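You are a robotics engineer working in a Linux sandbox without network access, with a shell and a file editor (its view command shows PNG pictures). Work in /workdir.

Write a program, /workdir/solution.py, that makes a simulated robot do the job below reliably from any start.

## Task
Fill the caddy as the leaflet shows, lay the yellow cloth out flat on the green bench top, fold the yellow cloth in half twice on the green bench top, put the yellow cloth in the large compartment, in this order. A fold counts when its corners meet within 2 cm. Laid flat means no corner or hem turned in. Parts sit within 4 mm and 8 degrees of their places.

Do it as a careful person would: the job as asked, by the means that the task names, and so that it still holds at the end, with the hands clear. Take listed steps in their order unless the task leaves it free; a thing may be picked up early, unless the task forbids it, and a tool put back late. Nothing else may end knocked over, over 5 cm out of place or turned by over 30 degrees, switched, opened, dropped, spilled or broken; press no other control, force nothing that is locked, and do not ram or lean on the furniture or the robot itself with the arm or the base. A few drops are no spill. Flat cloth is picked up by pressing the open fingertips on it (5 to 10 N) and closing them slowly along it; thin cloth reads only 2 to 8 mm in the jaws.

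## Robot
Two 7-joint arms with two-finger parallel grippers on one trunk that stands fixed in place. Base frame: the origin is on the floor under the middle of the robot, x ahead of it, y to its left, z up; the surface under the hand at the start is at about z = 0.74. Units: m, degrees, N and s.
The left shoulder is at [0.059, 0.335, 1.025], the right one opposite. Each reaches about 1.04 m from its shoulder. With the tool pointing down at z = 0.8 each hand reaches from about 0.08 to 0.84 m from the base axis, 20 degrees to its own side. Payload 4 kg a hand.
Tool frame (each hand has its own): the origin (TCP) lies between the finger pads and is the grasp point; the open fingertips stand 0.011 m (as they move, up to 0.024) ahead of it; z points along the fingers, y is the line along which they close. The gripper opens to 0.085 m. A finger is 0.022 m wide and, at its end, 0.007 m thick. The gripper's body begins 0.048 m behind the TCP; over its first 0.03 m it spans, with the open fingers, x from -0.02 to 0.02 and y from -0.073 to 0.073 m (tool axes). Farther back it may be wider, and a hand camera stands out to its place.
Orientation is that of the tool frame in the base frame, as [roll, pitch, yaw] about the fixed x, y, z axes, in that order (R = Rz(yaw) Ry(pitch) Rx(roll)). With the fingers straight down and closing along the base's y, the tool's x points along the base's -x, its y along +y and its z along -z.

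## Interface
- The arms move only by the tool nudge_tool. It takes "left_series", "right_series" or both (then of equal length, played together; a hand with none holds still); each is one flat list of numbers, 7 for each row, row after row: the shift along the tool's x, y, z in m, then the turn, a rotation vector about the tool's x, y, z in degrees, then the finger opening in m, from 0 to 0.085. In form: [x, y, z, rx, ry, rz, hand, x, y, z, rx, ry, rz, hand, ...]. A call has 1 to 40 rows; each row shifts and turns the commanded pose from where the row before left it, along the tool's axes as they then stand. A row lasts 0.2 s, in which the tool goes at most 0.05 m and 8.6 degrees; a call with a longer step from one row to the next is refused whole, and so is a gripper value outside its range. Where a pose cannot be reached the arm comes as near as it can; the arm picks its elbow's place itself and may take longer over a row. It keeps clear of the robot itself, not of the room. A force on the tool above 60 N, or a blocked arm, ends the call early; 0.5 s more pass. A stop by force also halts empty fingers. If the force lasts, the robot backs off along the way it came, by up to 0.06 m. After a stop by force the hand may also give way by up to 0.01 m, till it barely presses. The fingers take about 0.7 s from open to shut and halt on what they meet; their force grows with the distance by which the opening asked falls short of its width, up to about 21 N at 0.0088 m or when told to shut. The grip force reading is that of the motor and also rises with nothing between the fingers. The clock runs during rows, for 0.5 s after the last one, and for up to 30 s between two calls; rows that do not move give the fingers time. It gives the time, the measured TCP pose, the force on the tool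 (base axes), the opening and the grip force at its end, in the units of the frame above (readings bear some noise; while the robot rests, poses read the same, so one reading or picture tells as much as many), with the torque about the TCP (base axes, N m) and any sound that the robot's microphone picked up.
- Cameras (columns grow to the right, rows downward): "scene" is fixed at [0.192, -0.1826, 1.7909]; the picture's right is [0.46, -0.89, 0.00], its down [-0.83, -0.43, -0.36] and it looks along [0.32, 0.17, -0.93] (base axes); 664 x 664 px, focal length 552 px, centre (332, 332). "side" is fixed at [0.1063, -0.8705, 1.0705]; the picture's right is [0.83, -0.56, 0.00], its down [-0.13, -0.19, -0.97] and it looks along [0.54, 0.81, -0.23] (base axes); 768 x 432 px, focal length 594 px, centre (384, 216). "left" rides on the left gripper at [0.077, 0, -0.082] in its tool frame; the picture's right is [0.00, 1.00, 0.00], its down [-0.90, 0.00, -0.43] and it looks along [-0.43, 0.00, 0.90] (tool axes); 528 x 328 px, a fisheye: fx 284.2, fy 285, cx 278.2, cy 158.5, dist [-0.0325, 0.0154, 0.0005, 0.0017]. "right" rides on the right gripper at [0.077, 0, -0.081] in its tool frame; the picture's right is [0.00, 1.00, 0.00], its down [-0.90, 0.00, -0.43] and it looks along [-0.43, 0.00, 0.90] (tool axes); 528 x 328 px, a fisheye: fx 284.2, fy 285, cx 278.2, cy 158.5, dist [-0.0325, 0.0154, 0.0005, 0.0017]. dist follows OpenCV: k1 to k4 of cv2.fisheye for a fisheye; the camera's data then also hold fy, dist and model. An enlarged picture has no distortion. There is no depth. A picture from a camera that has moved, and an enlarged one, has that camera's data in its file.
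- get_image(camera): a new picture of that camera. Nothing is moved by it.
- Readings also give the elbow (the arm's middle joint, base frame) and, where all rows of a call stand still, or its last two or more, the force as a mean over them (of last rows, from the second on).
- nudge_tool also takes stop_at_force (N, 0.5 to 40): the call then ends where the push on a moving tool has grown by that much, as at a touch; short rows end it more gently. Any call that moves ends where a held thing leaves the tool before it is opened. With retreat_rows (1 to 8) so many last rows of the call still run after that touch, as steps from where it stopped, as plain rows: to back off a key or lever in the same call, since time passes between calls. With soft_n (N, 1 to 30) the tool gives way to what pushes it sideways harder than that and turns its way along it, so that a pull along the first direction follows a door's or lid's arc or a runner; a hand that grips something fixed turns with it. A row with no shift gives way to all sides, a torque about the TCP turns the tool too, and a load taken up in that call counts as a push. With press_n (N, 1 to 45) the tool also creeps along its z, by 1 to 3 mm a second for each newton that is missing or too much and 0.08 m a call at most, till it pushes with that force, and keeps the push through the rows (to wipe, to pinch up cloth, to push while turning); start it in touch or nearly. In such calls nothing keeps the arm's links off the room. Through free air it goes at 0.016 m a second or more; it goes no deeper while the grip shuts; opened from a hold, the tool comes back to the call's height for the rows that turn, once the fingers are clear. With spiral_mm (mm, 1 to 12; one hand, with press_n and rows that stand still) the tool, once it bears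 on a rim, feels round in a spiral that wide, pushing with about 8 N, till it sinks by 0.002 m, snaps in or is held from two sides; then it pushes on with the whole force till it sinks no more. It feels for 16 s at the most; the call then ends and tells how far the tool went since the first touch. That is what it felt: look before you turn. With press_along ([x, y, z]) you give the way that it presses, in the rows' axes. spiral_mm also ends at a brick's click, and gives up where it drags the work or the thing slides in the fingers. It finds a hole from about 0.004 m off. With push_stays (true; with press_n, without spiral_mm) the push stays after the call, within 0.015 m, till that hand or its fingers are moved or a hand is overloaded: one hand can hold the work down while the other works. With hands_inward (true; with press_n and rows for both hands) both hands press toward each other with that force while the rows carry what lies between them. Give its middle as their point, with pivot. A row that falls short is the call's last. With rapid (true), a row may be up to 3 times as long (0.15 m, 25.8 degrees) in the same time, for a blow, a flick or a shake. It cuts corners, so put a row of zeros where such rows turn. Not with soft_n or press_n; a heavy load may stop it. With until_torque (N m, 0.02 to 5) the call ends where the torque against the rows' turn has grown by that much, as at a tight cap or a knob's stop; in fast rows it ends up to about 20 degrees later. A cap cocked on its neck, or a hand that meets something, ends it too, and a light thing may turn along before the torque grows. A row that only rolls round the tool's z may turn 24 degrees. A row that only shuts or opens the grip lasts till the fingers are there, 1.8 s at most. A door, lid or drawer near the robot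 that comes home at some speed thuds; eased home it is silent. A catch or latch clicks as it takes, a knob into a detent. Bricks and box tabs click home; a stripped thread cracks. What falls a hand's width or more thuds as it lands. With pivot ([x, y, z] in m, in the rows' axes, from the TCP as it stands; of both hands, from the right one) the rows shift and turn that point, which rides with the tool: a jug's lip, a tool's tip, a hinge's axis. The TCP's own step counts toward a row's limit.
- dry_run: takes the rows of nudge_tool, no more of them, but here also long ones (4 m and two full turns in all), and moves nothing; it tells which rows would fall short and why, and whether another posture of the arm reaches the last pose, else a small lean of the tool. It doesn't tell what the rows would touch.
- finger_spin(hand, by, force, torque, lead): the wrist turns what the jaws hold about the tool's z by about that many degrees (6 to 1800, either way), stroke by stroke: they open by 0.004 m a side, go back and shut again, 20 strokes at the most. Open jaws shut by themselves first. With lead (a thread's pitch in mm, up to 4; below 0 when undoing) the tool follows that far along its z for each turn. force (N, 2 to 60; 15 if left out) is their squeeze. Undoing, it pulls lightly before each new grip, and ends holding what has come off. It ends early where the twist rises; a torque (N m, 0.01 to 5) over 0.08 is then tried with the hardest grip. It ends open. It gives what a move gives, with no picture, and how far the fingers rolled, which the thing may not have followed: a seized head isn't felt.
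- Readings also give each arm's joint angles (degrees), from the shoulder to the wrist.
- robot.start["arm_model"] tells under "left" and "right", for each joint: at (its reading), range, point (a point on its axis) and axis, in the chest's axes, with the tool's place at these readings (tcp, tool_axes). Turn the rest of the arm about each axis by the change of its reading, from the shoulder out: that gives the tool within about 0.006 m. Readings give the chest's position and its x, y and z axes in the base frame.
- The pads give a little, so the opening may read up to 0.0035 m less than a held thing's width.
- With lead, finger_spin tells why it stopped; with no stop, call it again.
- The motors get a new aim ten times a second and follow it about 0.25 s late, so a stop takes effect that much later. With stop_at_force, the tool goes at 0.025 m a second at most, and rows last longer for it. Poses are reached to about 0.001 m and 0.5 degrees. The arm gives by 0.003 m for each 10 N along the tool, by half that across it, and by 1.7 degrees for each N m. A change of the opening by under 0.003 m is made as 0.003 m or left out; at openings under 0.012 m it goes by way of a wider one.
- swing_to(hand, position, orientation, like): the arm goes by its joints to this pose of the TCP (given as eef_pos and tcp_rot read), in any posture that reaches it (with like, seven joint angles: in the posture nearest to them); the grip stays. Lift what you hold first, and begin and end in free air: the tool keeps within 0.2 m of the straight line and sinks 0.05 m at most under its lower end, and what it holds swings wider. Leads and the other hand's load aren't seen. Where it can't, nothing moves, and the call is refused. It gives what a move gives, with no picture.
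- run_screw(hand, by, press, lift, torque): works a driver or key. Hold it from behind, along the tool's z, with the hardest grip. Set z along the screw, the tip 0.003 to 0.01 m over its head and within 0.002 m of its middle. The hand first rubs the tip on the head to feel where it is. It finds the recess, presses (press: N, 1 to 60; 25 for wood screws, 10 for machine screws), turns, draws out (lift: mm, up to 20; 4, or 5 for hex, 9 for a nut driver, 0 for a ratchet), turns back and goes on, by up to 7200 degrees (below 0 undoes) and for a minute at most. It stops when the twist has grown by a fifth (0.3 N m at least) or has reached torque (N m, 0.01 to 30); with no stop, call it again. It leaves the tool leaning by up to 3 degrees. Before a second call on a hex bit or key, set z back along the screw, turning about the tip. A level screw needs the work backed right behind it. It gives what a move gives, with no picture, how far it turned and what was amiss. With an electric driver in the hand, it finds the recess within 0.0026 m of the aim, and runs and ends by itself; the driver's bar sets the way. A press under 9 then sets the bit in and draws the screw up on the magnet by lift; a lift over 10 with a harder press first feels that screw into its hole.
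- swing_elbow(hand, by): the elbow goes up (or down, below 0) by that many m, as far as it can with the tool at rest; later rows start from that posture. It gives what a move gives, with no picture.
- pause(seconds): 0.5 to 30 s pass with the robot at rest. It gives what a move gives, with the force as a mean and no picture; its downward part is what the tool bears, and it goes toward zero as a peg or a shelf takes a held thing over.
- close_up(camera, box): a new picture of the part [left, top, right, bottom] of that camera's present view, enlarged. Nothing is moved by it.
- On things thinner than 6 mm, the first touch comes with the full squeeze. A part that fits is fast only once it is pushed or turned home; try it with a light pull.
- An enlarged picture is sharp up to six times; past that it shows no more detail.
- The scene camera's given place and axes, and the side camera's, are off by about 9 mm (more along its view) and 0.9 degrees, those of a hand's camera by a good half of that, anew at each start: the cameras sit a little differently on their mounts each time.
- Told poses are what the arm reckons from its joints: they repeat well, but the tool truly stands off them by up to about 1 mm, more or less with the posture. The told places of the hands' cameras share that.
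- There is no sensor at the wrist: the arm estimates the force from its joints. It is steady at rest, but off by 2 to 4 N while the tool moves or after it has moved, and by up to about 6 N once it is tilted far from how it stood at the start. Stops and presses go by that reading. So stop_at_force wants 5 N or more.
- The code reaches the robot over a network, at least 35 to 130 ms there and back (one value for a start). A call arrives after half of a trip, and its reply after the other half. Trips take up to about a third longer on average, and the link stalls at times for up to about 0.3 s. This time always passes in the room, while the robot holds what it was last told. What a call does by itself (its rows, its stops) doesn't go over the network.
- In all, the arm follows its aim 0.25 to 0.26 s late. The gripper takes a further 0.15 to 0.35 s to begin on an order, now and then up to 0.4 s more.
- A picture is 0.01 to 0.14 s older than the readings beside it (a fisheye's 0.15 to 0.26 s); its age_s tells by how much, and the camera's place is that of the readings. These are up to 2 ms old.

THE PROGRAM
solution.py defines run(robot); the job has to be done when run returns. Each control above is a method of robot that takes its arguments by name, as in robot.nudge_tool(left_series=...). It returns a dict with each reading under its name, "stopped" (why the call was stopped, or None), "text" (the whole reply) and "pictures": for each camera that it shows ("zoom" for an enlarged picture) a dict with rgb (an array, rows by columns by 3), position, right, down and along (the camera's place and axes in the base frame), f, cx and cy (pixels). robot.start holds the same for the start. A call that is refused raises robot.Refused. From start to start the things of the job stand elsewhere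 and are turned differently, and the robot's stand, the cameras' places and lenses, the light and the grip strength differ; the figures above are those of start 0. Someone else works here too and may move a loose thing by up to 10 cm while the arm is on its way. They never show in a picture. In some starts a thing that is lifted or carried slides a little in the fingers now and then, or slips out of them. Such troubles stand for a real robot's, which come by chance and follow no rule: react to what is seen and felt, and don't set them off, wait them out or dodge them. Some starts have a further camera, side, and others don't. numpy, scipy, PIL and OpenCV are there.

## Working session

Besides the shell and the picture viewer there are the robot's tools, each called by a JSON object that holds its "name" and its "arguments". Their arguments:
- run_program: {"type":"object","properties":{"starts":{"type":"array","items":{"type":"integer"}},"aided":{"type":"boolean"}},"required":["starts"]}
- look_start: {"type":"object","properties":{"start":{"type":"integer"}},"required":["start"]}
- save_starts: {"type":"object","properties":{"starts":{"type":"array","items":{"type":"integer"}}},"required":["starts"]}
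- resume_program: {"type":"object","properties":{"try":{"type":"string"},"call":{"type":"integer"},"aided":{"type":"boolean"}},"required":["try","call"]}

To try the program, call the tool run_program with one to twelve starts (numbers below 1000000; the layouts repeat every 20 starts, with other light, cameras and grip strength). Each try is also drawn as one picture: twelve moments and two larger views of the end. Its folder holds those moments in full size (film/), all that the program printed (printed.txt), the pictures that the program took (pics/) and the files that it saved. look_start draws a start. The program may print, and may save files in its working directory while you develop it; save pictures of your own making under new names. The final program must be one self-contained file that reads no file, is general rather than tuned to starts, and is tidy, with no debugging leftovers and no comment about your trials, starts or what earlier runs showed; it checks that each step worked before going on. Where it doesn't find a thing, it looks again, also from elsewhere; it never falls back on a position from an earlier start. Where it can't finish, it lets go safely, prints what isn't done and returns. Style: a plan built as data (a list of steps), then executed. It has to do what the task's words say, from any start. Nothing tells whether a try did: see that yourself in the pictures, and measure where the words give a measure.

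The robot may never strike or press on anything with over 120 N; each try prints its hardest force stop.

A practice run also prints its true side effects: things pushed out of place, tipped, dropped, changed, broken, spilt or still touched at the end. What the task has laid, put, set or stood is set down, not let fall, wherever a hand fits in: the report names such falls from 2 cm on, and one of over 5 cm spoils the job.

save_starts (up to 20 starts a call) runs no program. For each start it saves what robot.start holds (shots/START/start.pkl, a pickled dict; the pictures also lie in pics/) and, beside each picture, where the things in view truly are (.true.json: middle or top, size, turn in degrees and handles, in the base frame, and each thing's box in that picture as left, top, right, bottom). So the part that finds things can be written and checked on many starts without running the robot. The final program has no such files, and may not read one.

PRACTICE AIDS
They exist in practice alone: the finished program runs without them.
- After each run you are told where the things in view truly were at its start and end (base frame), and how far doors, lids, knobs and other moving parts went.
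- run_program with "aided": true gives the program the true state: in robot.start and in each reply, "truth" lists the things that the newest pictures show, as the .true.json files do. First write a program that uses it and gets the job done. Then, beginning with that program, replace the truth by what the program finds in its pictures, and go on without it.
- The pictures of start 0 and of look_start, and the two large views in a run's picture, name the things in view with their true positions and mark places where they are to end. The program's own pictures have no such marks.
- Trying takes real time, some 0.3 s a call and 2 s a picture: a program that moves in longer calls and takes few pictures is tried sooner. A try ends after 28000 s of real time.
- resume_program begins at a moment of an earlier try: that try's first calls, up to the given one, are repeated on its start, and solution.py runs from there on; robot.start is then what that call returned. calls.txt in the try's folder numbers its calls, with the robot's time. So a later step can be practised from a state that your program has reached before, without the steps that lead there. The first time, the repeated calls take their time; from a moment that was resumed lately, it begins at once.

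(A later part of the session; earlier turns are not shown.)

```bash
cd /workdir; cat dev/src/50_workplace.py dev/src/90_plan.py dev/dbg.py dev/src/70_sheet.py
```

```text
# ---------------------------------------------------------------- the arms at the bench

CRUISE = BENCH + 0.13


class Workplace:
    """The arms, their cameras and what these have shown of the bench."""

    def __init__(self, robot):
        self.rig = Rig(robot)
        self.arms = list(self.rig.arms.values())
        self.eyes = {arm: Eye(self.rig, arm) for arm in self.arms}
        self.bench = None

    @staticmethod
    def stations(arm, shift=(0.0, 0.0)):
        """Poses from which an arm sees its half of the bench, the inner one first."""
        targets = [at_height(np.add((0.5, arm.sign * y), shift), BENCH) for y in (0.16, 0.5)]
        return [viewing_pose(target, 0.47, arm.sign * 90, -16) for target in targets]

    def reach(self, arm, pose, **options):
        """Takes an empty hand to a pose, by the joints where rows cannot get it there."""
        for _ in range(2):
            if any(map(arm.can_run, arm.routes(pose, CRUISE))):
                stopped = self.rig.travel(arm, pose, CRUISE, **options)
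            elif (joints := arm.posture(pose, 3)) is None:
                raise Mishap(f"the {arm.side} arm does not reach {np.round(pose.pos, 3)}")
            else:
                self.rig.go(arm, arm.raised(arm.aim, CRUISE), **options)
                stopped = self.rig.swing(arm, pose, joints)
            if not stopped and length(arm.pose.pos - pose.pos) < 0.01:
                return
            if stopped and not let_slip(stopped):
                break
        raise Mishap(f"the {arm.side} hand did not get to {np.round(pose.pos, 3)}")

    def park(self, arm):
        """Takes a hand out of the way and eases its arm's posture."""
        home = Pose(arm.around(arm.sign * 47, 0.40, 1.02), arm.sign * 110)
        if length(arm.aim.pos - home.pos) > 0.02:
            self.reach(arm, home, speed=0.24)
        if arm.strained:
            log('  relax',arm.side,np.degrees(arm.joints).round())
            self.rig.swing(arm, home, arm.posture(home))

    def withdraw(self, arm):
        """Opens the fingers a little and draws them back from what they held."""
        self.rig.grip({arm: arm.width + 0.007}, 2)
        self.rig.go(arm, arm.aim.shifted(-0.045 * arm.aim.axes[:, 2]), speed=0.12)

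    def put_down(self):
        """Lowers whatever a hand still holds till it rests, and lets go of it."""
        for arm in self.arms:
            if arm.opening < 0.001 < arm.width:
                low = arm.aim.at(min(arm.aim.pos[2], BENCH + 0.03))
                log('put down',arm.side,arm.width)
                self.rig.feel(arm, low, low.pos[2])
                self.withdraw(arm)

    def retire(self):
        """Lets go and parks both arms; one that the other holds up goes after it."""
        self.put_down()
        for arm in self.arms + self.arms:
            try:
                self.park(arm)
            except Mishap as mishap:
                print(f"parking: {mishap}")
                log('MISHAP parking',mishap)

    def get_ready(self):
        """Brings the arms into a known posture, calibrates their cameras and finds everything on the bench."""
        views = []
        for arm in self.arms:
            outer = self.stations(arm)[1]
            self.rig.swing(arm, outer, arm.posture(outer))
        for arm, eye in self.eyes.items():
            shots, fingers = [], []
            for pose in self.stations(arm):
                self.reach(arm, pose, opening=WIDE_OPEN, still=3)
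                shots.append((eye.picture(), arm.pose, arm.width))
                fingers += eye.finger_pictures()
            eye.calibrate(fingers, [shot[0] for shot in shots])
            views += [eye.view(*shot) for shot in shots]
        self.bench = Bench(views)
        for arm in self.arms:
            arm.room = self.bench.hand_room

    def survey(self, shift=(0.0, 0.0), but=None):
        """Looks over the whole bench again; returns the views."""
        views = []
        for arm, eye in self.eyes.items():
            self.park(self.rig.other(arm))
            for pose in self.stations(arm, shift):
                self.reach(arm, pose, opening=WIDE_OPEN, still=3, speed=0.24)
                views.append(eye.look(None))
        self.bench.update(views, but)
        return views

    def sight_caddy(self):
        """Measures anew where the caddy stands; returns a view of it."""
        caddy = self.bench.caddy
        arm = self.rig.left if caddy.xy[1] > 0.0 else self.rig.right
        heading = arm.sign * 100 + wrap(caddy.yaw - arm.sign * 100, 180)
        for _ in range(2):
            view = self.look_at(arm, at_height(self.bench.caddy.xy, CADDY_TOP), 0.4, heading, None)
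            found = fit_caddy([view], self.bench.caddy)
            log('caddy',found and offc(found))
            if found is not None:
                self.bench.caddy = found
                break
            self.survey()
        return view

    def viewpoint(self, arm, target, distance, heading):
        """A pose from which an arm sees a target from above, with about this heading, or None."""
        options = itertools.product((0, 30, -30, 60, -60, 90, -90, 135, -135, 180), (0, -15, 12, 24, 36))
        for turn, pitch in sorted(options, key=lambda option: abs(option[0]) / 6 + abs(option[1] + 5)):
            pose = viewing_pose(target, distance, heading + turn, pitch)
            if arm.posture(pose, 10) is not None:
                return pose
        return None

    def look_at(self, arm, target, distance, heading, box=MIDDLE_BOX):
        pose = self.viewpoint(arm, target, distance, heading)
        if pose is None:
            raise Trouble(f"the {arm.side} hand cannot get a view of {np.round(target, 2)}")
        self.park(self.rig.other(arm))
        if arm.strained:
            self.park(arm)
        self.reach(arm, pose, opening=WIDE_OPEN, still=3, speed=0.24)
        return self.eyes[arm].look(box)
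# ---------------------------------------------------------------- the plan

class Job:
    """The robot at its bench, with the helpers that the steps of the plan call on."""

    def __init__(self, robot):
        self.place = Workplace(robot)

    @cached_property
    def filler(self):
        return Filler(self.place)

    @cached_property
    def folder(self):
        return Folder(self.place)


@dataclass(frozen=True)
class Step:
    name: str
    act: Callable
    goes: int = 1           # how often it is tried in a row


LAY_FLAT = Step("lay the cloth out flat", lambda job: job.folder.spread())
PLAN = [
    Step("look over the bench", lambda job: job.place.get_ready(), goes=2),
    *(Step(f"put the {part.name} in its place", lambda job, part=part: job.filler.fit(part)) for part in PARTS),
    LAY_FLAT,
    Step("fold the cloth in half", lambda job: job.folder.fold_once(), goes=4),
    Step("fold the cloth in half again", lambda job: job.folder.fold_again(), goes=4),
    Step("put the cloth in the large compartment", lambda job: job.folder.stow(), goes=6),
    Step("take the hands clear", lambda job: job.place.retire()),
]
FRESH_STARTS = 3


def carry_out(job, step):
    for _ in range(step.goes):
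        try:
            return step.act(job)
        except Mishap as mishap:
            print(f"{step.name}: {mishap}")
            log('MISHAP',step.name,mishap)
            job.place.retire()
    raise Trouble("it went amiss time and again")


def run(robot):
    robot=Spy(robot)
    job, index, fresh_starts = Job(robot), 0, 0
    try:
        while index < len(PLAN):
            try:
                log('STEP',PLAN[index].name,robot.n)
                carry_out(job, PLAN[index])
                index += 1
            except Spoilt as reason:
                print(f"{PLAN[index].name}: {reason}")
                log('SPOILT',reason)
                fresh_starts += 1
                if fresh_starts > FRESH_STARTS:
                    raise Trouble("the cloth came out wrong time and again") from reason
                index = PLAN.index(LAY_FLAT)
        log('DONE')
    except (Trouble, robot.Refused) as trouble:
        log('TROUBLE',trouble)
        print(f"Stopped: {trouble}. Not done: " + "; ".join(step.name for step in PLAN[index:]))
        job.place.retire()
    except Exception:
        import traceback; log(traceback.format_exc())
    finally: save_shots()


# ---- development helpers
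import pickle, time
np.set_printoptions(precision=4, suppress=True, linewidth=220)
SHOTS = []
LOG = open('log.txt', 'w')
def log(*a):
    print('[%.0f]' % LAST.get('clock', 0), *a, file=LOG, flush=True)
LAST = {}
CAP = 1500
class Spy:
    def __init__(s, robot):
        s.robot = robot; s.start = robot.start; s.Refused = robot.Refused; s.n = 0; s.verbose = False
        LAST.update(robot.start)
    def __getattr__(s, name):
        def f(**kw):
            r = getattr(s.robot, name)(**kw); s.n += 1
            LAST.update(r)
            if LAST['clock']>CAP: raise RuntimeError('time cap')
            if name in ('get_image', 'close_up'):
                SHOTS.append(dict(n=s.n, cam=kw['camera'], pic=list(r['pictures'].values())[0], truth=r.get('truth'),
                                  read={k: v for k, v in LAST.items() if k not in ('pictures', 'text', 'truth', 'arm_model')}))
            if r.get('stopped') or any('sound' in k or 'heard' in k for k in r):
                if s.verbose or 'changed by as much' not in str(r.get('stopped')):
                    log('  !', s.n, name, str(r.get('stopped'))[:150], {k: v for k, v in r.items() if 'sound' in k or 'heard' in k})
            return r
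        return f
def truth(name):
    for t in LAST.get('truth') or []:
        if name in t['name']: return t
def show(arm, tag=''):
    log(tag, arm.side, 'pos', arm.pose.pos, 'h %.1f' % arm.pose.heading, 'err', ((arm.pose.pos - arm.aim.pos) * 1000).round(1), 'F', arm.force, 'w', arm.width, 'q', np.degrees(arm.joints).round())
def save_shots():
    pickle.dump(SHOTS, open('shots.pkl', 'wb'))
NAMES={'divider':'divider','cream brush':'cream shoe brush','black brush':'black shoe brush','dauber':'round dauber','red tin':'red wax tin'}
def tr(p): return truth(NAMES[p.name])
def off(p,s):
    t=tr(p)
    return t and ((s.local(t['centre'])*1000).round(1).tolist(),0 if p.round else round(float(wrap(s.yaw-t['yaw'],180)),1))
def offc(s):
    t=truth('wooden caddy')
    return t and ((s.local(t['centre'])*1000).round(1).tolist(),round(float(wrap(s.yaw-t['yaw'])),2))
def inhand(g):
    t=tr(g.part)
    return t and (((np.array(t['centre'])-g.arm.pose.pos)@g.arm.pose.axes-g.solid(np.array([0,0,g.part.size[2]/2])))*1000).round(1).tolist()+[t.get('tilt')]
def cloth(robot,tag,cam='scene'):
    if cam: robot.get_image(camera=cam)
    t=truth('cloth')
    if t is None: log(tag,'not seen'); return None
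    c=np.array(t['own_corners']); d=[int(round(1000*length(c[i]-c[j]))) for i,j in ((0,1),(1,2),(2,3),(3,0),(0,2),(1,3))]
    log(tag,t['own_corners'],'open',t['lies_open'],'top',t['top_z'],'d',d)
    return c
def overhead(rig,arm,c,d=0.36,box=MIDDLE_BOX):
    for h in (20,60,100,0,140):
      for pitch in (0,10,20):
        p=viewing_pose(at_height(c,0.74),d,arm.sign*h,pitch)
        if arm.posture(p) is not None:
            rig.travel(arm,p,0.86,still=3,opening=0.085); rig.robot.close_up(camera=arm.side,box=list(box)); return
def variant():
    try:
        n=int(open('/workdir/dev/counter').read())
        try: open('/workdir/dev/counter','w').write(str(n+1))
        except Exception as e: log('no write',e)
        return n
    except Exception as e: log('no read',e); return 0
MOVES=[]; SHEETS=[]; CHANGES=[]
def note(f,s):
    t=truth('cloth'); c=np.array(t['own_corners']) if t else np.zeros((4,3))
    log('SEE',len(SHEETS),'cover %.2f size %s lacks %s'%(s.cover,(s.size*1000).round(),[int(1000*l.depth) for l in s.lacks((CLOTH_SIDE,CLOTH_SIDE))[:4]]),'UNSEEN'*(len(s.unseen)>0),'| open',t and t['lies_open'],'top',t and t['top_z'],'d',*[int(round(1000*length(c[i]-c[j]))) for i,j in ((0,1),(1,2),(2,3),(3,0),(0,2),(1,3))])
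    SHEETS.append(dict(n=len(SHOTS),call=f.rig.robot.n,line=s.line,corner=s.chart.corner,cell=s.chart.cell,tint=np.float16(s.chart.tint),seen=s.chart.seen,truth=t,corners=[(k.tip,k.inward,k.trust) for k in s.corners]))
def save_shots():
    pickle.dump(SHOTS, open('shots.pkl', 'wb')); pickle.dump((SHEETS,MOVES),open('sheets.pkl','wb')); pickle.dump(CHANGES,open('changes.pkl','wb'))
def prep(robot,key):
    """Workplace for a resumed run, cached under key"""
    import os
    f='/workdir/dev/cache/place_%s.pkl'%key; place=Workplace(robot)
    if os.path.exists(f):
        eyes,state=pickle.load(open(f,'rb'))
        for arm,eye in place.eyes.items(): eye.mount,eye.green=eyes[arm.side]
        def patch(d):
            p=Patch.__new__(Patch); p.chart=Chart.__new__(Chart); p.chart.__dict__.update(d[0]); p.gaps=d[1]; return p
        b=place.bench=Bench.__new__(Bench); b.size,b.reach=state['size'],state['reach']; b.top=Spot(*state['top']); b.caddy=Spot(*state['caddy'])
        b.leaflet,b.cloth=patch(state['leaflet']),patch(state['cloth']); b.spots={}; b.seated=list(PARTS)
        for arm in place.arms: arm.room=b.hand_room
    else:
        place.get_ready(); b=place.bench; b.spots={}
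        pickle.dump(({a.side:(e.mount,e.green) for a,e in place.eyes.items()},dict(size=b.size,reach=b.reach,top=(b.top.xy,b.top.yaw),caddy=(b.caddy.xy,b.caddy.yaw),leaflet=(b.leaflet.chart.__dict__,b.leaflet.gaps),cloth=(b.cloth.chart.__dict__,b.cloth.gaps))),open(f,'wb'))
    return place
def zs(robot,tag,cam='scene'):
    if cam: robot.get_image(camera=cam)
    t=truth('cloth'); c=np.array(t['own_corners'])
    log(tag,'z',[int(round((v[2]-BENCH)*1000)) for v in c],'d',*[int(round(1000*length(c[i]-c[j]))) for i,j in ((0,1),(1,2),(2,3),(3,0),(0,2),(1,3))],'open',t['lies_open'],'top',t['top_z'],'call',robot.n)
    return c
def exp(f):
    def run(robot):
        robot=Spy(robot)
        try: f(robot)
        except Exception:
            import traceback; log(traceback.format_exc())
        finally: save_shots()
    return run
def watch(place,arm,target,heading,dist=0.3,pitches=(62,55,48,40)):
    for pitch in pitches:
        for turn in (0,10,-10,20,-20,35,-35,50,-50):
            p=viewing_pose(np.array(target),dist,heading+turn,pitch)
            if arm.posture(p) is not None and p.pos[2]>BENCH+0.04 and any(map(arm.can_run,arm.routes(p,CRUISE))):
                place.reach(arm,p,opening=0.085,still=2); log('watch',pitch,turn); return
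    log('no watch')
def peek(place,arm,p,r=0.1):
    v=View({**CAMERA_AXES,'position':CAMERA_PLACE,'rgb':np.zeros((328,528,3)),'f':284,'cx':278,'cy':158,'model':'fisheye','dist':[-0.0325,0.0154,0.0005,0.0017]})
    q=(np.array(p)-arm.pose.pos)@arm.pose.axes; u=v.project(q); k=r*284/length(q-CAMERA_PLACE)
    place.rig.robot.close_up(camera=arm.side,box=[float(x) for x in np.clip((u[0]-k,u[1]-k*0.7,u[0]+k,u[1]+k*0.7),0,(528,328,528,328))])
# ---------------------------------------------------------------- the cloth as it is seen

CLOTH_SIDE = 0.293
STEP = 0.001


@dataclass(frozen=True)
class Corner:
    """A bend of the outline; `trust` is the chance that it is one of the cloth's own corners."""
    index: int
    tip: np.ndarray
    inward: np.ndarray
    angle: float
    trust: float


@dataclass(frozen=True)
class Lack:
    """A point that the cloth should reach and does not, by `depth`; `inward` leads from it to the cloth.

    It is `ruffled` where shadows tell that what is turned in lies on top.
    """
    point: np.ndarray
    inward: np.ndarray
    depth: float
    ruffled: bool


class Sheet:
    """The cloth's outline, as points one STEP apart that run anticlockwise."""

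    def __init__(self, chart, line):
        self.chart = chart
        line = ndimage.gaussian_filter1d(line, 1.2, axis=0, mode="wrap")
        line = line if np.sum(cross2(line, np.roll(line, -1, 0))) > 0 else line[::-1]
        run = np.concatenate([[0.0], np.cumsum(length(np.diff(line, axis=0)))])
        self.line = np.stack([np.interp(np.arange(0, run[-1], STEP), run, values) for values in line.T], -1)
        self.patch = Patch(chart, chart.filled(self.line))
        self.cover = area(self.line) / CLOTH_SIDE ** 2
        self.spot, self.size = bounding(self.line)
        self.unseen = self.line[chart.read(chart.gaps(~chart.seen), self.line) < 0.003]
        self.corners = self.find_corners()

    def stretch(self, index, first, last):
        """The points from `first` to `last` metres along the outline, counted from an index."""
        steps = np.linspace(first, last, int(abs(last - first) / STEP) + 1) / STEP
        return self.line[(index + np.int32(np.round(steps))) % len(self.line)]

    def angles(self, reach):
        """The inner angle at each point, taken this far to both sides."""
        ahead, behind = (np.roll(self.line, way * int(reach / STEP), 0) - self.line for way in (-1, 1))
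        return np.degrees(np.arctan2(cross2(ahead, behind), np.sum(ahead * behind, -1))) % 360

    def find_corners(self):
        angles = {reach: self.angles(reach / 1000) for reach in (4, 8, 9, 28, 45)}
        sharp = angles[9] + angles[28]
        peaks = np.flatnonzero((sharp == ndimage.minimum_filter1d(sharp, 41, mode="wrap")) & (angles[28] < 145))
        corners = []
        for index in peaks:
            sides = [self.stretch(index, way * 0.004, way * 0.03) for way in (1, -1)]
            inward = unit(sum(unit(side[-1] - side[0]) for side in sides))
            tip = self.line[index] - 0.0015 * inward
            misshapen = (0.04 * max(angles[45][index] - 95, 0) + 0.04 * max(angles[4][index] - 95, 0)
                         + 0.145 * max(88 - angles[8][index], 0))
            trust = 1 / (1 + np.exp(misshapen + self.roundness(index, tip)))
            corners.append(Corner(index, tip, inward, angles[28][index], float(trust)))
        return corners

    @cached_property
    def shading(self):
        """The cloth's brightness and how steeply that changes, unmixed with what lies around it."""
        inner = np.float32(self.patch.gaps + 1.0 < -0.002)
        fine, coarse = (cv2.GaussianBlur(self.chart.light * inner, (0, 0), blur)
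                        / (cv2.GaussianBlur(inner, (0, 0), blur) + 1e-3) for blur in (1.0, 2.0))
        return fine, np.hypot(*np.gradient(coarse))

    def near(self, point, radius, inset):
        """Points round a point that lie this far within the outline."""
        disc = block(*[np.arange(-radius, radius, 0.002)] * 2, [0.0])[:, :2]
        return point + disc[(length(disc) < radius) & (self.patch.gap(point + disc) < -inset)]

    def roundness(self, index, tip):
        """The log odds that a corner is made by a fold, which darkens and shines toward its edge, and not by two hems."""
        (light, slope), chart = self.shading, self.chart
        shade, sheen = [], []
        for way in (1, -1):
            edge = self.stretch(index, way * 0.004, way * 0.026)
            inward = way * across(unit(edge[-1] - edge[0]))
            shade.append(abs(np.mean(chart.read(light, edge + 0.0025 * inward) - chart.read(light, edge + 0.007 * inward))))
            sheen.append(np.mean(chart.read(chart.blue, edge + 0.002 * inward) - chart.read(chart.blue, edge + 0.006 * inward)))
        near = self.near(tip, 0.036, 0.0025)
        wavy = np.sqrt(np.mean(chart.read(slope, near) ** 2)) if len(near) else 1.0
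        return 7.0 + np.log([max(shade) + 0.01, max(*sheen, 0.0) + 0.02, wavy + 0.002]) @ (0.7, 1.36, 0.86)

    def straight(self, corner, way):
        """How far the outline runs on from a corner before it bends off."""
        points = self.stretch(corner.index, 0.0, way * 1.1 * CLOTH_SIDE)
        onward = np.sum(unit(points[35:-20] - points[0]) * unit(points[55:] - points[35:-20]), -1)
        return STEP * (45 + np.argmax(np.append(onward < 0.9, True)))

    def hem_point(self, corner, way, run):
        """A point of the hem this far from a corner, and the way into the cloth there."""
        edge = self.stretch(corner.index, way * (run - 0.015), way * (run + 0.005))
        return edge[-6], way * across(unit(edge[-1] - edge[0]))

    def fitted(self, size):
        """The Spot of the rectangle of this size that holds the outline and follows most of it."""
        def misses(x):
            gaps = spot_of(x).gap(self.line[::3], size)
            return np.where(gaps > 0, 2 * gaps, gaps)
        start = [*self.spot.xy, np.radians(self.spot.yaw)]
        return spot_of(least_squares(misses, start, loss="soft_l1", f_scale=0.002, x_scale=0.01).x)

    def lacks(self, size):
        """Where the outline falls short of a rectangle's of this size, the worst place first."""
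        tips = self.fitted(size).place(np.multiply(size, [(-0.5, -0.5), (0.5, -0.5), (0.5, 0.5), (-0.5, 0.5)]))
        sides = list(zip(tips, np.roll(tips, -1, 0)))
        points = np.vstack([np.linspace(start, end, 20, endpoint=False) for start, end in sides])
        inwards = [toward(bearing(end - start) + (90 if k else 45)) for start, end in sides for k in range(20)]
        depths, nearest = cKDTree(self.line).query(points)
        depths *= self.patch.gap(points) > 0
        lacks = []
        for k in np.argsort(-depths - 0.003 * (np.arange(80) % 20 == 0)):
            if all(length(points[k] - lack.point) > 0.1 for lack in lacks):
                inward = unit(self.line[nearest[k]] - points[k] + 0.008 * inwards[k])
                near = self.near(self.line[nearest[k]], 0.04, 0.002)
                ruffled = len(near) > 0 and np.percentile(self.chart.read(self.shading[1], near), 97) > 0.016
                lacks.append(Lack(points[k], inward, float(depths[k]), ruffled))
        return lacks
```

```bash
cd /workdir; cat dev/e36.py; cat runs/124*/log.txt | cut -c1-600; cat dev/strip.py; cat dev/summ.py
```

```text
def rows_of(arm,poses):
    rows=[];last=arm.aim
    for p in poses:
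        rows+=[*(last.axes.T@(p.pos-last.pos)),*np.degrees(turn_vector(last.axes.T@p.axes)),0.0]; last=p
    return [float(v) for v in rows]
@exp
def run(robot):
    rig=Rig(robot); L,R=rig.left,rig.right
    trail=unit(-across(np.array([0.018,0.255])))
    holds=(Hold(L,Nip.at_crease(np.array([0.429,0.303]),trail,0,7),-1,0),Hold(R,Nip.at_crease(np.array([0.411,0.048]),trail,0,7),-1,0))
    move=Move(holds,0.262,FIRST_FOLD,Spot(np.array([0.4,0.32]),-36))
    up=lambda k:{a:p.shifted(0.06*UP) for a,p in k.items()}
    keys=[up(k) for k in move.keys()]
    for a in (L,R): rig.swing(a,keys[0][a],a.posture(keys[0][a]))
    log(np.degrees(L.joints).round(),np.degrees(R.joints).round())
    t=time.time(); r=robot.dry_run(**{a.side+'_series':rows_of(a,[k[a] for k in keys[1:]]) for a in (L,R)}); log(r['text'],time.time()-t)
    tight=[up(k) for k in replace(move,gap=0.1).keys()]
    r=robot.dry_run(**{a.side+'_series':rows_of(a,[k[a] for k in tight[1:]]) for a in (L,R)}); log(r['text'])
    for k in keys[1:]:
        pred={a:a.wind(a.joints,a.aim,k[a],True)[1] for a in k}
        s=rig.move({a:[k[a]] for a in k},short=True); log(s,'gap',round(arms_gap({L:L.joints,R:R.joints}),3),round(arms_gap(pred),3),np.degrees(L.joints).round(),np.degrees(R.joints).round(),*[np.degrees(v).round() for v in pred.values()])
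        if s: break
    rig.move({a:[keys[2][a]] for a in k},short=True)
    s=rig.move({a:[tight[2][a]] for a in k},short=True,speed=0.05); log(s,'gap',round(arms_gap({L:L.joints,R:R.joints}),3),length(L.pose.pos-R.pose.pos))
[21] [ -15.   25.  -26.  115.   16.   44. -106.] [ 30.  41. -29.  86.  22.  59.  22.]
[21] right hand would fall short: row 5, 6 (row 5: the arm would meet the other arm; short by 0.016 m and 0.0 degrees; no clear posture reaches the last pose from here; it does with the tool turned by [9.0, 12.0, 0.0] degrees about the base axes) 1.3179216384887695
[21] right hand would fall short: row 5, 6, 7 (row 5: joint 4 at its end (1 is at the shoulder); short by 0.029 m and 1.0 degrees; no clear posture reaches the last pose from here; it does with the tool turned by [14.0, 3.0, 3.0] degrees about the base axes)
[22] None gap 0.081 0.082 [-22.  18. -32. 102.  11.  58. -94.] [ 32.  34. -28.  77.  21.  71.  18.] [-21.  17. -31. 102.  10.  58. -94.] [ 32.  34. -28.  78.  21.  71.  18.]
[25] None gap 0.082 0.082 [-28.  36. -40.  84.  11.  46. -62.] [ 50.  44. -12.  60.  34.  80. -12.] [-28.  36. -40.  84.  12.  46. -62.] [ 50.  44. -12.  60.  34.  80. -11.]
[26] None gap 0.082 0.082 [-48.  32. -48. 104.   7.  32. -50.] [ 61.  48. -10.  61.  35.  82. -24.] [-47.  32. -47. 104.   7.  32. -50.] [ 61.  48. -11.  61.  35.  82. -23.]
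[27] None gap 0.082 0.082 [-69.  40. -57. 120.   7.  16. -36.] [ 73.  57.  -7.  56.  38.  86. -33.] [-69.  40. -57. 120.   7.  16. -36.] [ 73.  57.  -7.  56.  39.  86. -33.]
[33] None gap 0.082 0.082 [-24.  35.  22. 129. -84.  50.  64.] [ 79.  65.  -6.  48.  38.  88. -37.] [-78.  49. -55. 127.  13.   8. -28.] [ 79.  66.  -6.  48.  38.  89. -38.]
[34] None gap 0.082 0.078 [-24.  32.  26. 129. -79.  52.  61.] [ 79.  65.  -6.  48.  38.  88. -37.] [-27.  29.  25. 129. -74.  53.  58.] [ 82.  66.  -6.  40.  38.  96. -35.]
[35] None gap 0.079 0.011 [-15.  23.  30. 124. -59.  47.  33.] [ 78.  62.  -8.  49.  36.  88. -36.] [ -2.  17.  37. 116. -38.  50.   8.] [ 72.  54. -14.  47.  28.  90. -30.]
[41]   ! 13 nudge_tool stopped in row 10 (left hand): the arm was blocked (hand on the other arm); the commanded pose is now the measured one {}
[41] stopped in row 10 (left hand): the arm was blocked (hand on the other arm); the commanded pose is now the measured one gap -0.024 0.13245440725019303
import pickle,glob,sys,cv2,numpy as np
n,first=int(sys.argv[1]),int(sys.argv[2])
rows=[]
for d in sorted(glob.glob('/workdir/runs/*'))[-n:]:
    ims=[cv2.resize(s['pic']['rgb'],(300,190)) for s in pickle.load(open(d+'/shots.pkl','rb')) if s['cam']=='side'][first:first+6]
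    rows.append(np.hstack(ims+[np.zeros_like(ims[0])]*(6-len(ims))))
cv2.imwrite('/workdir/my/a.png',np.vstack(rows)[...,::-1])
"""summ.py pattern : one compact block per run"""
import sys,glob,re
for d in sorted(sum([glob.glob('/workdir/runs/'+a) for a in sys.argv[1].split(',')],[])):
    out=[]; t=0
    try: L=open(d+'/log.txt').read().splitlines()
    except Exception as e: print(d,e); continue
    for l in L:
        m=re.match(r'\[(\d+)\] +(.*)',l)
        if not m: out.append('\n   !'+l[-150:]) if 'Error' in l else None; continue
        t,x=int(m[1]),m[2]
        if x.startswith('STEP'):
            k={'lay the':'\n  LAY','fold the cloth in half again':'\n  F2','fold the':'\n  F1','put the cloth':'\n  STOW'}
            n=next((v for a,v in k.items() if x[5:].startswith(a)),None)
            if n: out.append(f'{n}@{x.split()[-1]}/{t}s')
        elif x.startswith('SEE '):
            m=re.match(r'SEE (\d+) cover (\S+) size \[ *(\d+)\. +(\d+)\. *\] lacks \[(\d+).*open (\S+) top (\S+) d (.*)',x)
            if not m: out.append(x[:60]); continue
            c=float(m[2]); D=list(map(int,m[8].split())); top=0 if m[7]=='None' else round((float(m[7])-.74)*1000)
            cur=[o for o in out if o.startswith('\n  ')][-1][3:5]
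            if cur=='LA': out.append(f'[{m[1]}: {c}'+(f' lack{m[5]} min{min(D[:4])}/{min(D[4:])} h{top}' if c>0.9 else '')+']')
            elif cur=='F1': out.append(f'[{m[1]}: {m[3]}x{m[4]} gaps{sorted(D)[:2]} h{top}]')
            else: out.append(f'[{m[1]}: {m[3]}x{m[4]} max{max(D)} {D} h{top}]')
        elif x.startswith('lifted'): out.append('w'+'/'.join(str(round(float(v)*1000,1)) for v in re.findall(r'[\d.e-]+',x.split('] [')[-1])))
        elif x.startswith('fold'): out.append('trail'+x.split()[-1])
        elif re.match('toss|pair|wipe|fetch',x): out.append(x.split()[0]+('-hem' if 'hem' in x else ''))
        elif x.startswith('move') and x.endswith('face 1') and [o for o in out if o.startswith('\n  ')][-1][3:5]=='LA': out.append('same')
        elif x.startswith('SEATED'): pass
        elif re.match('MISHAP|SPOILT|TROUBLE|STOPPED|LOST|DONE|unreach|!|REC|FINAL',x): out.append('<'+x[:int(sys.argv[2]) if len(sys.argv)>2 else 70]+'>')
    print('==',d.split('/')[-1],f'{t}s',' '.join(out))
```

```bash
cd /workdir; cat dev/src/55_handling.py dev/src/58_retrieving.py dev/src/60_filling.py
```

```text
# ---------------------------------------------------------------- handling parts

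@dataclass(frozen=True)
class Grasp:
    """How a hand holds a part: pitched about the closing line, and `shift` off its middle toward the camera."""
    arm: Arm
    part: Part
    pitch: float
    shift: float

    def pose(self, spot, foot, roll=0.0):
        """The tool's pose for the part at a Spot that is turned like the hand's heading; `roll` tips it toward -y."""
        tips = [-self.shift, 0.0, self.part.tips + 0.008 * abs(toward(self.pitch)[1])]
        upright = with_tips_at(tips, 0.0, lean_toward((1.0, 0.0), self.pitch), self.part.gauge)
        turn = spin(spot.yaw) @ turn_matrix(np.radians([roll, 0.0, 0.0]))
        foot += abs(toward(roll)[1]) * self.part.size[1] / 2
        return Pose.from_axes(at_height(spot.xy, foot) + turn @ upright.pos, turn @ upright.axes)

    def centred(self, middle, heading, roll):
        """The tool's pose that has the part's middle at a point."""
        pose = self.pose(Spot(np.zeros(2), heading), 0.0, roll)
        return replace(pose, pos=middle - pose.axes @ self.solid(UP * self.part.size[2] / 2))

    def strain(self, spot, roll):
        """The wrist's angle when it stands the part at a Spot, or None if it cannot."""
        postures = [self.arm.posture(self.pose(spot, BENCH + height, roll)) for height in (0.0, 0.07)]
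        return None if any(joints is None for joints in postures) else float(np.degrees(postures[0][6]))

    def ways(self, spot, step, rolls=(0,)):
        """The turns of a Spot, `step` apart, at which it works, each with its roll and its wrist angle."""
        turned = [replace(spot, yaw=spot.yaw + turn) for turn in range(0, 360, step)]
        return [(way, roll, strain) for way in turned for roll in rolls if (strain := self.strain(way, roll)) is not None]

    def least_roll(self, spot, roll):
        """How much of a roll has to stay for the arm to reach a Spot."""
        return next((roll * share for share in (0.0, 0.3, 0.6) if self.strain(spot, roll * share) is not None), roll)

    def solid(self, points):
        """Points of the held part in the tool's frame."""
        pose = self.pose(Spot(np.zeros(2)), 0.0)
        return (points - pose.pos) @ pose.axes

    def fingers(self, spot, near, far):
        """Points of the ground under the fingers, between these distances from the part's middle line."""
        sides = np.outer((1, -1), np.linspace(near, far, 6)).ravel()
        return spot.place(block(np.array([-0.011, 0.0, 0.011]) - self.shift, sides, [0.0]))

    @property
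    def firm(self):
        """Whether the opening tells that the part is between the fingers."""
        slack = 0.0025 + 0.06 * self.part.gauge + self.part.doubt
        return self.arm.width > 0.005 and abs(self.arm.width - self.part.gauge) < slack


class Handler:
    """Grips, carries and sets down parts."""

    PITCHES = (0, 7, -7, 14, -14, 22, -22)

    def __init__(self, place):
        self.place, self.rig, self.bench = place, place.rig, place.bench

    def free_spots(self, part):
        """Spots on the open bench with room for a part and for fingers, those between the arms first."""
        near = np.array([0.48, 0.0])
        grid = block(np.arange(-0.3, 0.31, 0.03), np.arange(-0.39, 0.4, 0.03), [0.0])[:, :2] + near
        outline = block(np.linspace(-0.5, 0.5, 7) * part.size[0], np.array([-0.5, 0.5]) * part.size[1], [0.0])
        spots = []
        for yaw in (0,) if part.round else (0, 45, 90, 135):
            points = grid[:, None] + Spot(np.zeros(2), yaw).place(outline[:, :2])
            room = np.minimum(self.bench.room(points, but=part), self.bench.inset(points)).min(1)
            spots += [(length(xy - near) - 4 * min(gap, 0.06), Spot(xy, yaw)) for xy, gap in zip(grid, room) if gap > 0.03]
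        return [spot for _, spot in sorted(spots, key=lambda pair: pair[0])[:40]]

    def clasp(self, grasp):
        self.rig.grip({grasp.arm: min(grasp.part.size[1], grasp.arm.opening)}, 2)
        self.rig.grip({grasp.arm: 0.0})
        return grasp.firm

    def check_hold(self, grasp):
        if not grasp.firm:
            log('LOST',grasp.arm.width); show(grasp.arm); self.rig.robot.get_image(camera='scene'); log(tr(grasp.part))
            if grasp.arm.width < 0.001:
                self.place.withdraw(grasp.arm)
            self.bench.spots[grasp.part] = Spot(grasp.arm.pose.pos[:2], grasp.arm.pose.heading)
            raise Mishap("it slipped out of the fingers")

    def carry(self, grasp, spot, roll=0.0):
        """Carries the held part to just over a Spot."""
        arm = grasp.arm
        line = np.linspace(arm.aim.pos[:2], spot.xy, 20)
        height = 0.085 if self.bench.cloth.gap(line).min() < grasp.part.size[0] / 2 + 0.04 else 0.056
        goal = grasp.pose(spot, BENCH + 0.056, roll)
        level = grasp.pose(spot, BENCH + 0.056, grasp.least_roll(spot, roll))
        stopped = self.rig.travel(arm, level, level.pos[2] + height - 0.056, speed=0.12)
        self.check_hold(grasp)
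        stopped = stopped or self.rig.go(arm, goal, speed=0.12, still=2)
        self.check_hold(grasp)
        if stopped:
            raise Mishap("the hand did not get through with it")

    def set_down(self, grasp, spot, roll=0.0):
        arm, pose = grasp.arm, grasp.pose(spot, BENCH, roll)
        self.carry(grasp, spot, roll)
        self.rig.feel(arm, pose.shifted(-0.002 * UP), pose.pos[2])
        self.rig.bear_down(arm, [arm.aim] * (5 + int(grasp.part.doubt / 0.003)), 6)
        log('set',grasp.part.name,round((arm.pose.pos[2]-pose.pos[2])*1000,1),arm.force,arm.width)
        self.check_hold(grasp)
        self.place.withdraw(arm)
class Retriever(Handler):
    """Finds a part that has gone astray and stands it upright on the open bench."""

    def __init__(self, place):
        super().__init__(place)
        self.noted = None

    def retrieve(self, part, last):
        """Leaves the part among the bench's spots; `last` is the Spot where it was last seen or felt, if any."""
        for spot in self.whereabouts(part, last):
            for _ in range(5):
                found = self.inspect(part, spot)
                if found is None:
                    break
                lie, spot, share = found
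                if lie is part and share > 0.65:
                    self.bench.spots[part] = spot
                    return
                spot = self.right(part, lie, spot)
        raise Mishap("it is not in sight")

    # ---- finding

    def whereabouts(self, part, last):
        """Spots on the bench at which the part may be."""
        if last is not None and self.bench.caddy.gap(last.xy, CADDY_SIZE) > 0.03:
            yield last
        for shift, least in (((0.0, 0.0), 0.5), ((-0.06, 0.03), 0.25)):
            if (spot := self.in_caddy(part, least)) is not None:
                yield self.clear_away(part, spot, CADDY_FLOOR)
            views = self.place.survey(shift, but=part)
            for outline in self.bench.strays(views, self.bench.top.xy, self.bench.reach, 0.0025)[:4]:
                yield bounding(outline)[0]

    def chart_caddy(self):
        view = self.place.sight_caddy()
        return self.bench.caddy, Chart([view], CADDY_TOP, self.bench.caddy.xy, 0.27, 0.0015)

    def note_caddy(self):
        """Keeps a picture of the caddy, against which a part that falls into it will show."""
        self.noted = self.chart_caddy()

    def in_caddy(self, part, least):
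        """The Spot of a part that has come to lie in or on the caddy since that was noted, if it scores `least`, or None."""
        (was, before), (caddy, now) = self.noted, self.chart_caddy()
        points = was.place(caddy.local(now.points))
        change = np.dstack([before.read(old, points) - new for old, new in zip(before.tones(2, 0.3), now.tones(2, 0.3))])
        change = np.clip(length(change / (0.06, 0.06, 0.18)) - 0.5, 0.0, 1.0)
        change *= now.seen & (before.read(before.seen, points) > 0.99) & ~is_green(now) & ~is_yellow(now)
        change *= caddy.gap(now.points, CADDY_SIZE) < part.size[0] / 2
        score, spot = now.best_fit(change, -0.5 * change, (part.size[0] - 0.008, 0.022), (0.012, 0.026), 6)
        log('REC in caddy?',round(score,2),round(float(caddy.gap(spot.xy,CADDY_SIZE)),3),off(part,spot)); CHANGES.append(change)
        return spot if score > least and caddy.gap(spot.xy, CADDY_SIZE) < 0.012 else None

    def inspect(self, part, spot):
        """Looks from close by; returns the part as it lies, its Spot and the share of its outline that fits, or None."""
        target, distance = at_height(spot.xy, BENCH + 0.02), 0.2 + 0.4 * part.size[0]
        arm = self.rig.left if spot.xy[1] > 0 else self.rig.right
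        for _ in range(2):
            view = self.place.look_at(arm, target, distance, arm.sign * 100 + wrap(spot.yaw - arm.sign * 100, 180))
            guesses = [bounding(outline)[0] for outline in self.bench.strays([view], spot.xy, 0.2, 0.0015)[:3]]
            if not guesses:
                return None
            lie, spot, share, likeness = max((make_out(view, part, guess) for guess in guesses),
                                             key=lambda option: option[2] + 2 * option[3])
            log('REC inspect',lie.quarters,round(share,2),round(float(likeness),2),off(part,spot),tr(part) and tr(part)['tilt'])
            if length(spot.xy - target[:2]) < 0.04:
                break
            target = at_height(spot.xy, target[2])
        return (lie, spot, share) if share + 2 * likeness > 1.3 else None

    # ---- righting

    def right(self, part, lie, spot):
        """Brings a part one step nearer to standing on the open bench; returns the Spot where it is left."""
        if lie is part or (self.bench.room(spot.place(lie.shape[0])).min() < 0.008 and lie.quarters == 2):
            return self.clear_away(part, spot, BENCH)
        if part is DIVIDER:
            return self.stand_divider(lie, spot)
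        return self.move(lie, spot, BENCH, nod=-68) if lie.round else self.move(lie, spot, BENCH, roll=50)

    def clear_away(self, part, spot, floor):
        """Takes a part, whichever way it lies, to the open bench."""
        lie = part.fallen(2 if part.round else 1)
        return self.move(replace(lie, doubt=0.03), spot, floor)

    def takes(self, lie, spot, floor, shifts):
        """Ways to grip a part with the fingertips above the things next to it, the best first: (Grasp, Spot, opening)."""
        options = []
        for arm, pitch, shift in itertools.product(self.place.arms, self.PITCHES, shifts):
            grasp = Grasp(arm, lie, pitch, shift)
            for (way, _, strain), spare in itertools.product(grasp.ways(spot, 30 if lie.round else 180), (0.034, 0.014)):
                ground = self.bench.height(grasp.fingers(way, lie.size[1] / 2, (lie.size[1] + spare) / 2 + 0.008))
                tips = max(lie.tips, BENCH + ground.max() + 0.001 - floor)
                cost = 3000 * (tips - lie.tips) + abs(pitch) + 150 * abs(shift - shifts[0]) - 300 * spare + abs(strain) / 50
                options.append((cost, replace(grasp, part=replace(lie, tips=tips)), way, lie.size[1] + spare))
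        return [option[1:] for option in sorted(options, key=lambda option: option[0])]

    def landing(self, grasp, spots, roll=0.0):
        """The first of these Spots on which a grasp can set its part down, or None."""
        for spot in spots:
            for way, _, _ in sorted(grasp.ways(spot, 30 if grasp.part.round else 180, (roll,)), key=lambda way: abs(way[2])):
                pose = grasp.pose(way, BENCH, roll)
                hand = pose.pos[:2] - np.outer((0.05, 0.1, 0.25), pose.axes[:2, 2])
                if self.bench.room(hand[:2]).min() > 0.04 and hand[2, 0] > 0.27:
                    return way
        return None

    def take(self, grasp, spot, floor, opening):
        arm, pose = grasp.arm, grasp.pose(spot, floor)
        self.place.park(self.rig.other(arm))
        self.place.reach(arm, grasp.pose(spot, floor + 0.07), opening=opening, still=2)
        if self.rig.feel(arm, pose, pose.pos[2]):
            self.rig.go(arm, arm.aim.shifted((fingertip(grasp.part.gauge) - fingertip(opening)) * UP))
        log('REC take',arm.side,grasp.pitch,grasp.shift,round(grasp.part.tips,3),opening,'short',round(arm.pose.pos[2]-pose.pos[2],3))
        if not self.clasp(grasp):
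            raise Mishap("the fingers did not get hold of it")
        log('  width',arm.width)

    def move(self, lie, spot, floor, roll=0.0, nod=0.0):
        """Sets a part down on the open bench, rolled toward its foot or nodding so far that it drops on that side."""
        spots = self.free_spots(lie)
        shifts = (0.0,) if lie.size[0] < 0.1 else np.array([0.0, 0.2, -0.2]) * lie.size[0]
        for grasp, way, opening in self.takes(lie, spot, floor, shifts)[:30]:
            tipped, tilt = replace(grasp, pitch=grasp.pitch + nod), roll * np.sign(toward(way.yaw - spot.yaw)[0])
            if (goal := self.landing(tipped, spots, tilt)) is not None:
                log('REC move',roll,nod,goal.xy,goal.yaw)
                self.take(grasp, way, floor, opening)
                self.set_down(tipped, goal, tilt)
                return goal
        raise Trouble(f"no hand can take the {lie.name} up where it lies")

    def stand_divider(self, lie, spot):
        """Takes the flat divider by its edges and passes it to the other hand, which takes it by its faces."""
        spots = self.free_spots(DIVIDER)
        for giver, way, opening in self.takes(lie, spot, BENCH, (0.06,))[:12]:
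            taker = Grasp(self.rig.other(giver.arm), DIVIDER, 0, 0.04)
            goal = self.landing(taker, spots)
            for x, heading in itertools.product((0.42, 0.38, 0.46), (0, 180)):
                middle, roll = np.array([x, 0.0, BENCH + 0.1]), -45 * giver.arm.sign * toward(heading)[0]
                giving, taking = giver.centred(middle, heading, roll), taker.centred(middle, heading + 180, roll)
                ready = taking.shifted(-0.06 * taking.axes[:, 2])
                if goal and all(arm.posture(pose) is not None
                                for arm, pose in ((giver.arm, giving), (taker.arm, taking), (taker.arm, ready))):
                    log('REC hand over',giver.arm.side,x,heading)
                    self.take(giver, way, BENCH, opening)
                    self.pass_on(giver, giving, taker, (ready, taking))
                    self.set_down(taker, goal)
                    return goal
        raise Trouble("the hands cannot stand the divider up")

    def pass_on(self, giver, giving, taker, approach):
        self.rig.travel(giver.arm, giving, giving.pos[2], speed=0.12)
        self.check_hold(giver)
        self.place.reach(taker.arm, approach[0], opening=0.036)
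        stopped = self.rig.go(taker.arm, approach[1], speed=0.05, still=2)
        log('  taker',stopped,taker.arm.force); self.rig.robot.get_image(camera='scene')
        if stopped or not self.clasp(taker):
            self.place.withdraw(taker.arm)
            self.place.park(taker.arm)
            raise Mishap("the other hand did not get hold of it")
        self.place.withdraw(giver.arm)
        self.place.park(giver.arm)
# ---------------------------------------------------------------- filling the caddy

@dataclass(frozen=True)
class Transfer:
    grasp: Grasp
    source: Spot
    goal: Spot
    roll: float
    seats: bool
    cost: float


class Filler(Handler):
    """Takes parts from the bench to their places in the caddy."""

    RELAY_COST = 10
    GOES = 14

    def __init__(self, place):
        super().__init__(place)
        self.retriever = Retriever(place)

    def fit(self, part):
        self.retriever.note_caddy()
        last = None
        for _ in range(self.GOES):
            try:
                if part not in self.bench.spots:
                    self.retriever.retrieve(part, last)
                if self.attempt(part):
                    self.bench.seated.append(part)
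                    return
            except Mishap as mishap:
                print(f"{part.name}: {mishap}")
                log('MISHAP',part.name,mishap)
                self.place.put_down()
                last = self.bench.spots.pop(part, None)
        raise Trouble(f"the {part.name} does not get into its place")

    def attempt(self, part):
        """Moves a part to its seat or to where the other hand can take it; tells whether it is seated."""
        transfer = self.plan(part)
        arm = transfer.grasp.arm
        self.examine(arm, part, transfer.source.yaw)
        transfer = self.plan(part)
        if transfer.grasp.arm is not arm:
            return False
        grasp = self.pick(transfer.grasp, transfer.source)
        if not transfer.seats:
            self.stand(grasp, transfer.goal)
            return False
        seat = self.sight_seat(grasp, transfer)
        if seat is None:
            self.stand(grasp, transfer.source)
            self.place.sight_caddy()
            return False
        if not self.insert(grasp, seat, transfer.roll):
            log('MISHAP did not go home')
            self.rig.go(arm, arm.aim.shifted(0.03 * UP), speed=0.06)
            self.stand(grasp, transfer.source)
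            return False
        return True

    def examine(self, arm, part, heading):
        """Measures from close by where a part stands."""
        for _ in range(3):
            guess = self.bench.spots[part]
            view = self.place.look_at(arm, at_height(guess.xy, BENCH + 0.02), 0.17 + 0.4 * part.size[0], heading)
            spot = self.bench.search([view], part, guess.xy, 0.2, 0.0015)
            if spot is None:
                raise Mishap("it is not where it was")
            fitted, share = fit_part(view, part, spot)
            self.bench.spots[part] = fitted if share > 0.6 else spot
            log('examine',part.name,round(share,2),off(part,fitted),off(part,spot))
            if share > 0.6 and length(spot.xy - guess.xy) < 0.04:
                return
        raise Mishap("it does not stand as it should")

    # ---- planning

    def finger_room(self, grasp, spot):
        side = grasp.part.size[1] / 2 + 0.015
        return float(self.bench.room(grasp.fingers(spot, side, side + 0.012), but=grasp.part).min())

    def transfer(self, arm, part, source, goal, seats):
        """The easiest way for an arm to take a part from one Spot to another, or None."""
        step = 30 if part.round else 180
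        shifts = (0.035, 0.06) if part is DIVIDER else (0.0,) if part.round else (0.0, 0.03)
        rolls = (0,) if not seats else (12, -12) if part is DIVIDER else (6, -6, 9, -9)
        best = None
        for pitch, shift in itertools.product(self.PITCHES, shifts):
            grasp, base = Grasp(arm, part, pitch, shift), abs(pitch) + 150 * (shift - shifts[0])
            goals = grasp.ways(goal, 180 if seats else step, rolls) if not best or base < best.cost else []
            goals = [(end, roll, last, abs(grasp.least_roll(end, roll))) for end, roll, last in goals]
            for start, _, first in grasp.ways(source, step) if goals else []:
                cramped = 1200 * np.clip(0.012 - self.finger_room(grasp, start), 0.0, 0.03)
                for end, roll, last, slant in goals:
                    cost = base + cramped + abs(roll) / 10 + slant * (30 if part is DIVIDER else 2.5)
                    cost += (abs(first - last) + abs(first) / 2) / 100
                    if not best or cost < best.cost:
                        best = Transfer(grasp, start, end, roll, seats, cost)
        return best

    def plan(self, part):
        """A Transfer to the part's seat, or else to a Spot from which one is possible."""
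        source, seat = self.bench.spots[part], part.seat_in(self.bench.caddy)
        arms = sorted(self.place.arms, key=lambda arm: length(arm.shoulder[:2] - seat.xy))
        options = [way for arm in arms if (way := self.transfer(arm, part, source, seat, True))]
        if all(way.cost > self.RELAY_COST for way in options):
            relays = (self.relay(arms, part, source, spot, seat) for spot in self.free_spots(part))
            options += itertools.islice(filter(None, relays), 3)
        if not options:
            raise Trouble(f"no hand can bring the {part.name} to its place")
        return min(options, key=lambda way: way.cost)

    def relay(self, arms, part, source, spot, seat):
        """The first of two Transfers that seat a part by way of a Spot, with the cost of both, or None."""
        second = self.transfer(arms[0], part, spot, seat, True)
        firsts = [way for arm in arms if second and (way := self.transfer(arm, part, source, spot, False))]
        first = min(firsts, key=lambda way: way.cost, default=None)
        return first and replace(first, cost=first.cost + second.cost + self.RELAY_COST)

    # ---- handling

    def pick(self, grasp, spot):
        """Grips a part where it stands; returns the grasp as it turned out."""
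        arm, part, pose = grasp.arm, grasp.part, grasp.pose(spot, BENCH)
        spare = np.clip(2 * self.finger_room(grasp, spot) + 0.02, 0.012, 0.03)
        above = pose.shifted((part.size[2] - part.tips + 0.015) * UP)
        self.place.reach(arm, above, opening=part.size[1] + spare, still=3)
        found, share = fit_part(self.place.eyes[arm].look(), part, spot, (20, 10, 4))
        log('pre',part.name,round(share,2),(spot.local(found.xy)*1000).round(1),off(part,found))
        if share < 0.35 or length(found.xy - spot.xy) > 0.006:
            raise Mishap("it is not where it was")
        blocked = self.rig.feel(arm, pose, pose.pos[2])
        if not blocked or arm.pose.pos[2] < pose.pos[2] + 0.003:
            self.rig.trim(arm, pose)
            if self.clasp(grasp):
                hand = Spot(spot.xy + (arm.pose.pos - pose.pos)[:2], spot.yaw)
                found, share = fit_part(self.place.eyes[arm].look(), part, hand, (14, 8, 4))
                log('picked',part.name,arm.side,grasp.pitch,arm.width,round(share,2),(hand.local(found.xy)*1000).round(1),off(part,found))
                del self.bench.spots[part]
                return replace(grasp, shift=grasp.shift + (hand.local(found.xy)[0] if share > 0.4 else 0.0))
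        self.place.withdraw(arm)
        raise Mishap("the fingers did not get hold of it")

    def stand(self, grasp, spot):
        self.set_down(grasp, spot)
        self.bench.spots[grasp.part] = spot

    def sight_seat(self, grasp, transfer):
        """Carries the part over its seat and looks at the caddy; returns the seat as it lies now, or None."""
        arm, views = grasp.arm, []
        self.carry(grasp, transfer.goal, transfer.roll)
        over = arm.aim
        for pose in (over.shifted(at_height(shift * toward(over.heading), 0.0)) for shift in (0.0, 0.04, -0.04)):
            if views and not arm.can_run([pose]):
                continue
            if views:
                self.rig.go(arm, pose, speed=0.1, still=2)
            views.append(self.place.eyes[arm].look(None, [grasp.solid(grasp.part.shape[0])]))
            caddy = fit_caddy(views, self.bench.caddy, (16, 8, 6, 3, 2))
            log('hover',caddy and offc(caddy), 'in hand',inhand(grasp),transfer.roll,grasp.least_roll(transfer.goal,transfer.roll))
            if caddy is not None:
                self.bench.caddy, seat = caddy, grasp.part.seat_in(caddy)
                return replace(seat, yaw=transfer.goal.yaw + wrap(seat.yaw - transfer.goal.yaw, 180))
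        return None

    def insert(self, grasp, seat, roll):
        """Dips the part's low edge into the seat, slides it against the seat's side and rights it there.

        Returns whether it is home; if not, it is in the hand.
        """
        arm, part = grasp.arm, grasp.part
        side, last = np.sign(roll), grasp.least_roll(seat, roll)
        home = grasp.pose(seat, CADDY_FLOOR, last)

        def pose(x, y, tilt, foot):
            return grasp.pose(replace(seat, xy=seat.place([x, side * y])), foot, tilt)

        sweep = 0.0 if part.round else 0.0025
        entry = pose(sweep, 0.0025, roll, CADDY_FLOOR)
        self.rig.go(arm, entry.at(arm.aim.pos[2]), speed=0.05)
        self.rig.feel(arm, entry.shifted((part.rim - 0.004) * UP), entry.pos[2] + part.rim)
        self.check_hold(grasp)
        foot = CADDY_FLOOR + arm.pose.pos[2] - entry.pos[2]
        rows = (0, 2, 7, 9, 15, 21, 24, 30)
        course = np.array([(sweep, 0.0025, roll), (sweep, 0.0025, roll), (-sweep, 0.0025, roll), (0, 0.0025, roll),
                           (0, -0.0028, roll), (0, -0.002, last), (0, 0, last), (0, 0, last)])
        steps = np.array([np.interp(range(rows[-1]), rows, values) for values in course.T]).T
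        self.rig.bear_down(arm, [pose(*step, foot) for step in steps], 6)
        if arm.pose.pos[2] > home.pos[2] + 0.0015:
            self.rig.bear_down(arm, [arm.aim] * 8, 9)
        log('foot',round((foot-CADDY_FLOOR)*1000,1),'left',round((arm.pose.pos[2]-home.pos[2])*1000,1),arm.force,inhand(grasp))
        self.check_hold(grasp)
        if arm.pose.pos[2] > home.pos[2] + 0.009:
            return False
        rise = self.feel_top(grasp, home)
        self.rig.robot.get_image(camera=arm.side)
        t=tr(part); c=truth('wooden caddy'); log('SEATED',part.name,'rise',round(rise*1000,1),t and ((Spot(np.array(c['centre'][:2]),c['yaw']).local(t['centre'])-part.seat[:2])*1000).round(1),t and round((t['centre'][2]-part.size[2]/2-CADDY_FLOOR)*1000),t and t.get('tilt'),'caddy',offc(self.bench.caddy))
        if abs(rise) < 0.0025:
            return True
        self.rig.grip({arm: part.size[1] + 0.012})
        self.rig.feel(arm, home.shifted(rise * UP), home.pos[2] + rise)
        self.clasp(grasp)
        self.check_hold(grasp)
        return False

    def feel_top(self, grasp, home):
        """Lets go and taps the part's top with the shut fingers; returns how far above its place that is."""
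        arm, part = grasp.arm, grasp.part
        tap = home.shifted((part.size[2] - part.tips + fingertip(0.0) - fingertip(part.gauge)) * UP)
        self.rig.grip({arm: arm.width + 0.007}, 2)
        self.rig.go(arm, tap.shifted(0.018 * UP), speed=0.08)
        self.rig.grip({arm: 0.0})
        self.rig.feel(arm, tap.shifted(-0.005 * UP), tap.pos[2])
        rise = arm.pose.pos[2] - tap.pos[2]
        self.rig.go(arm, tap.shifted(0.02 * UP), speed=0.08)
        return rise
```

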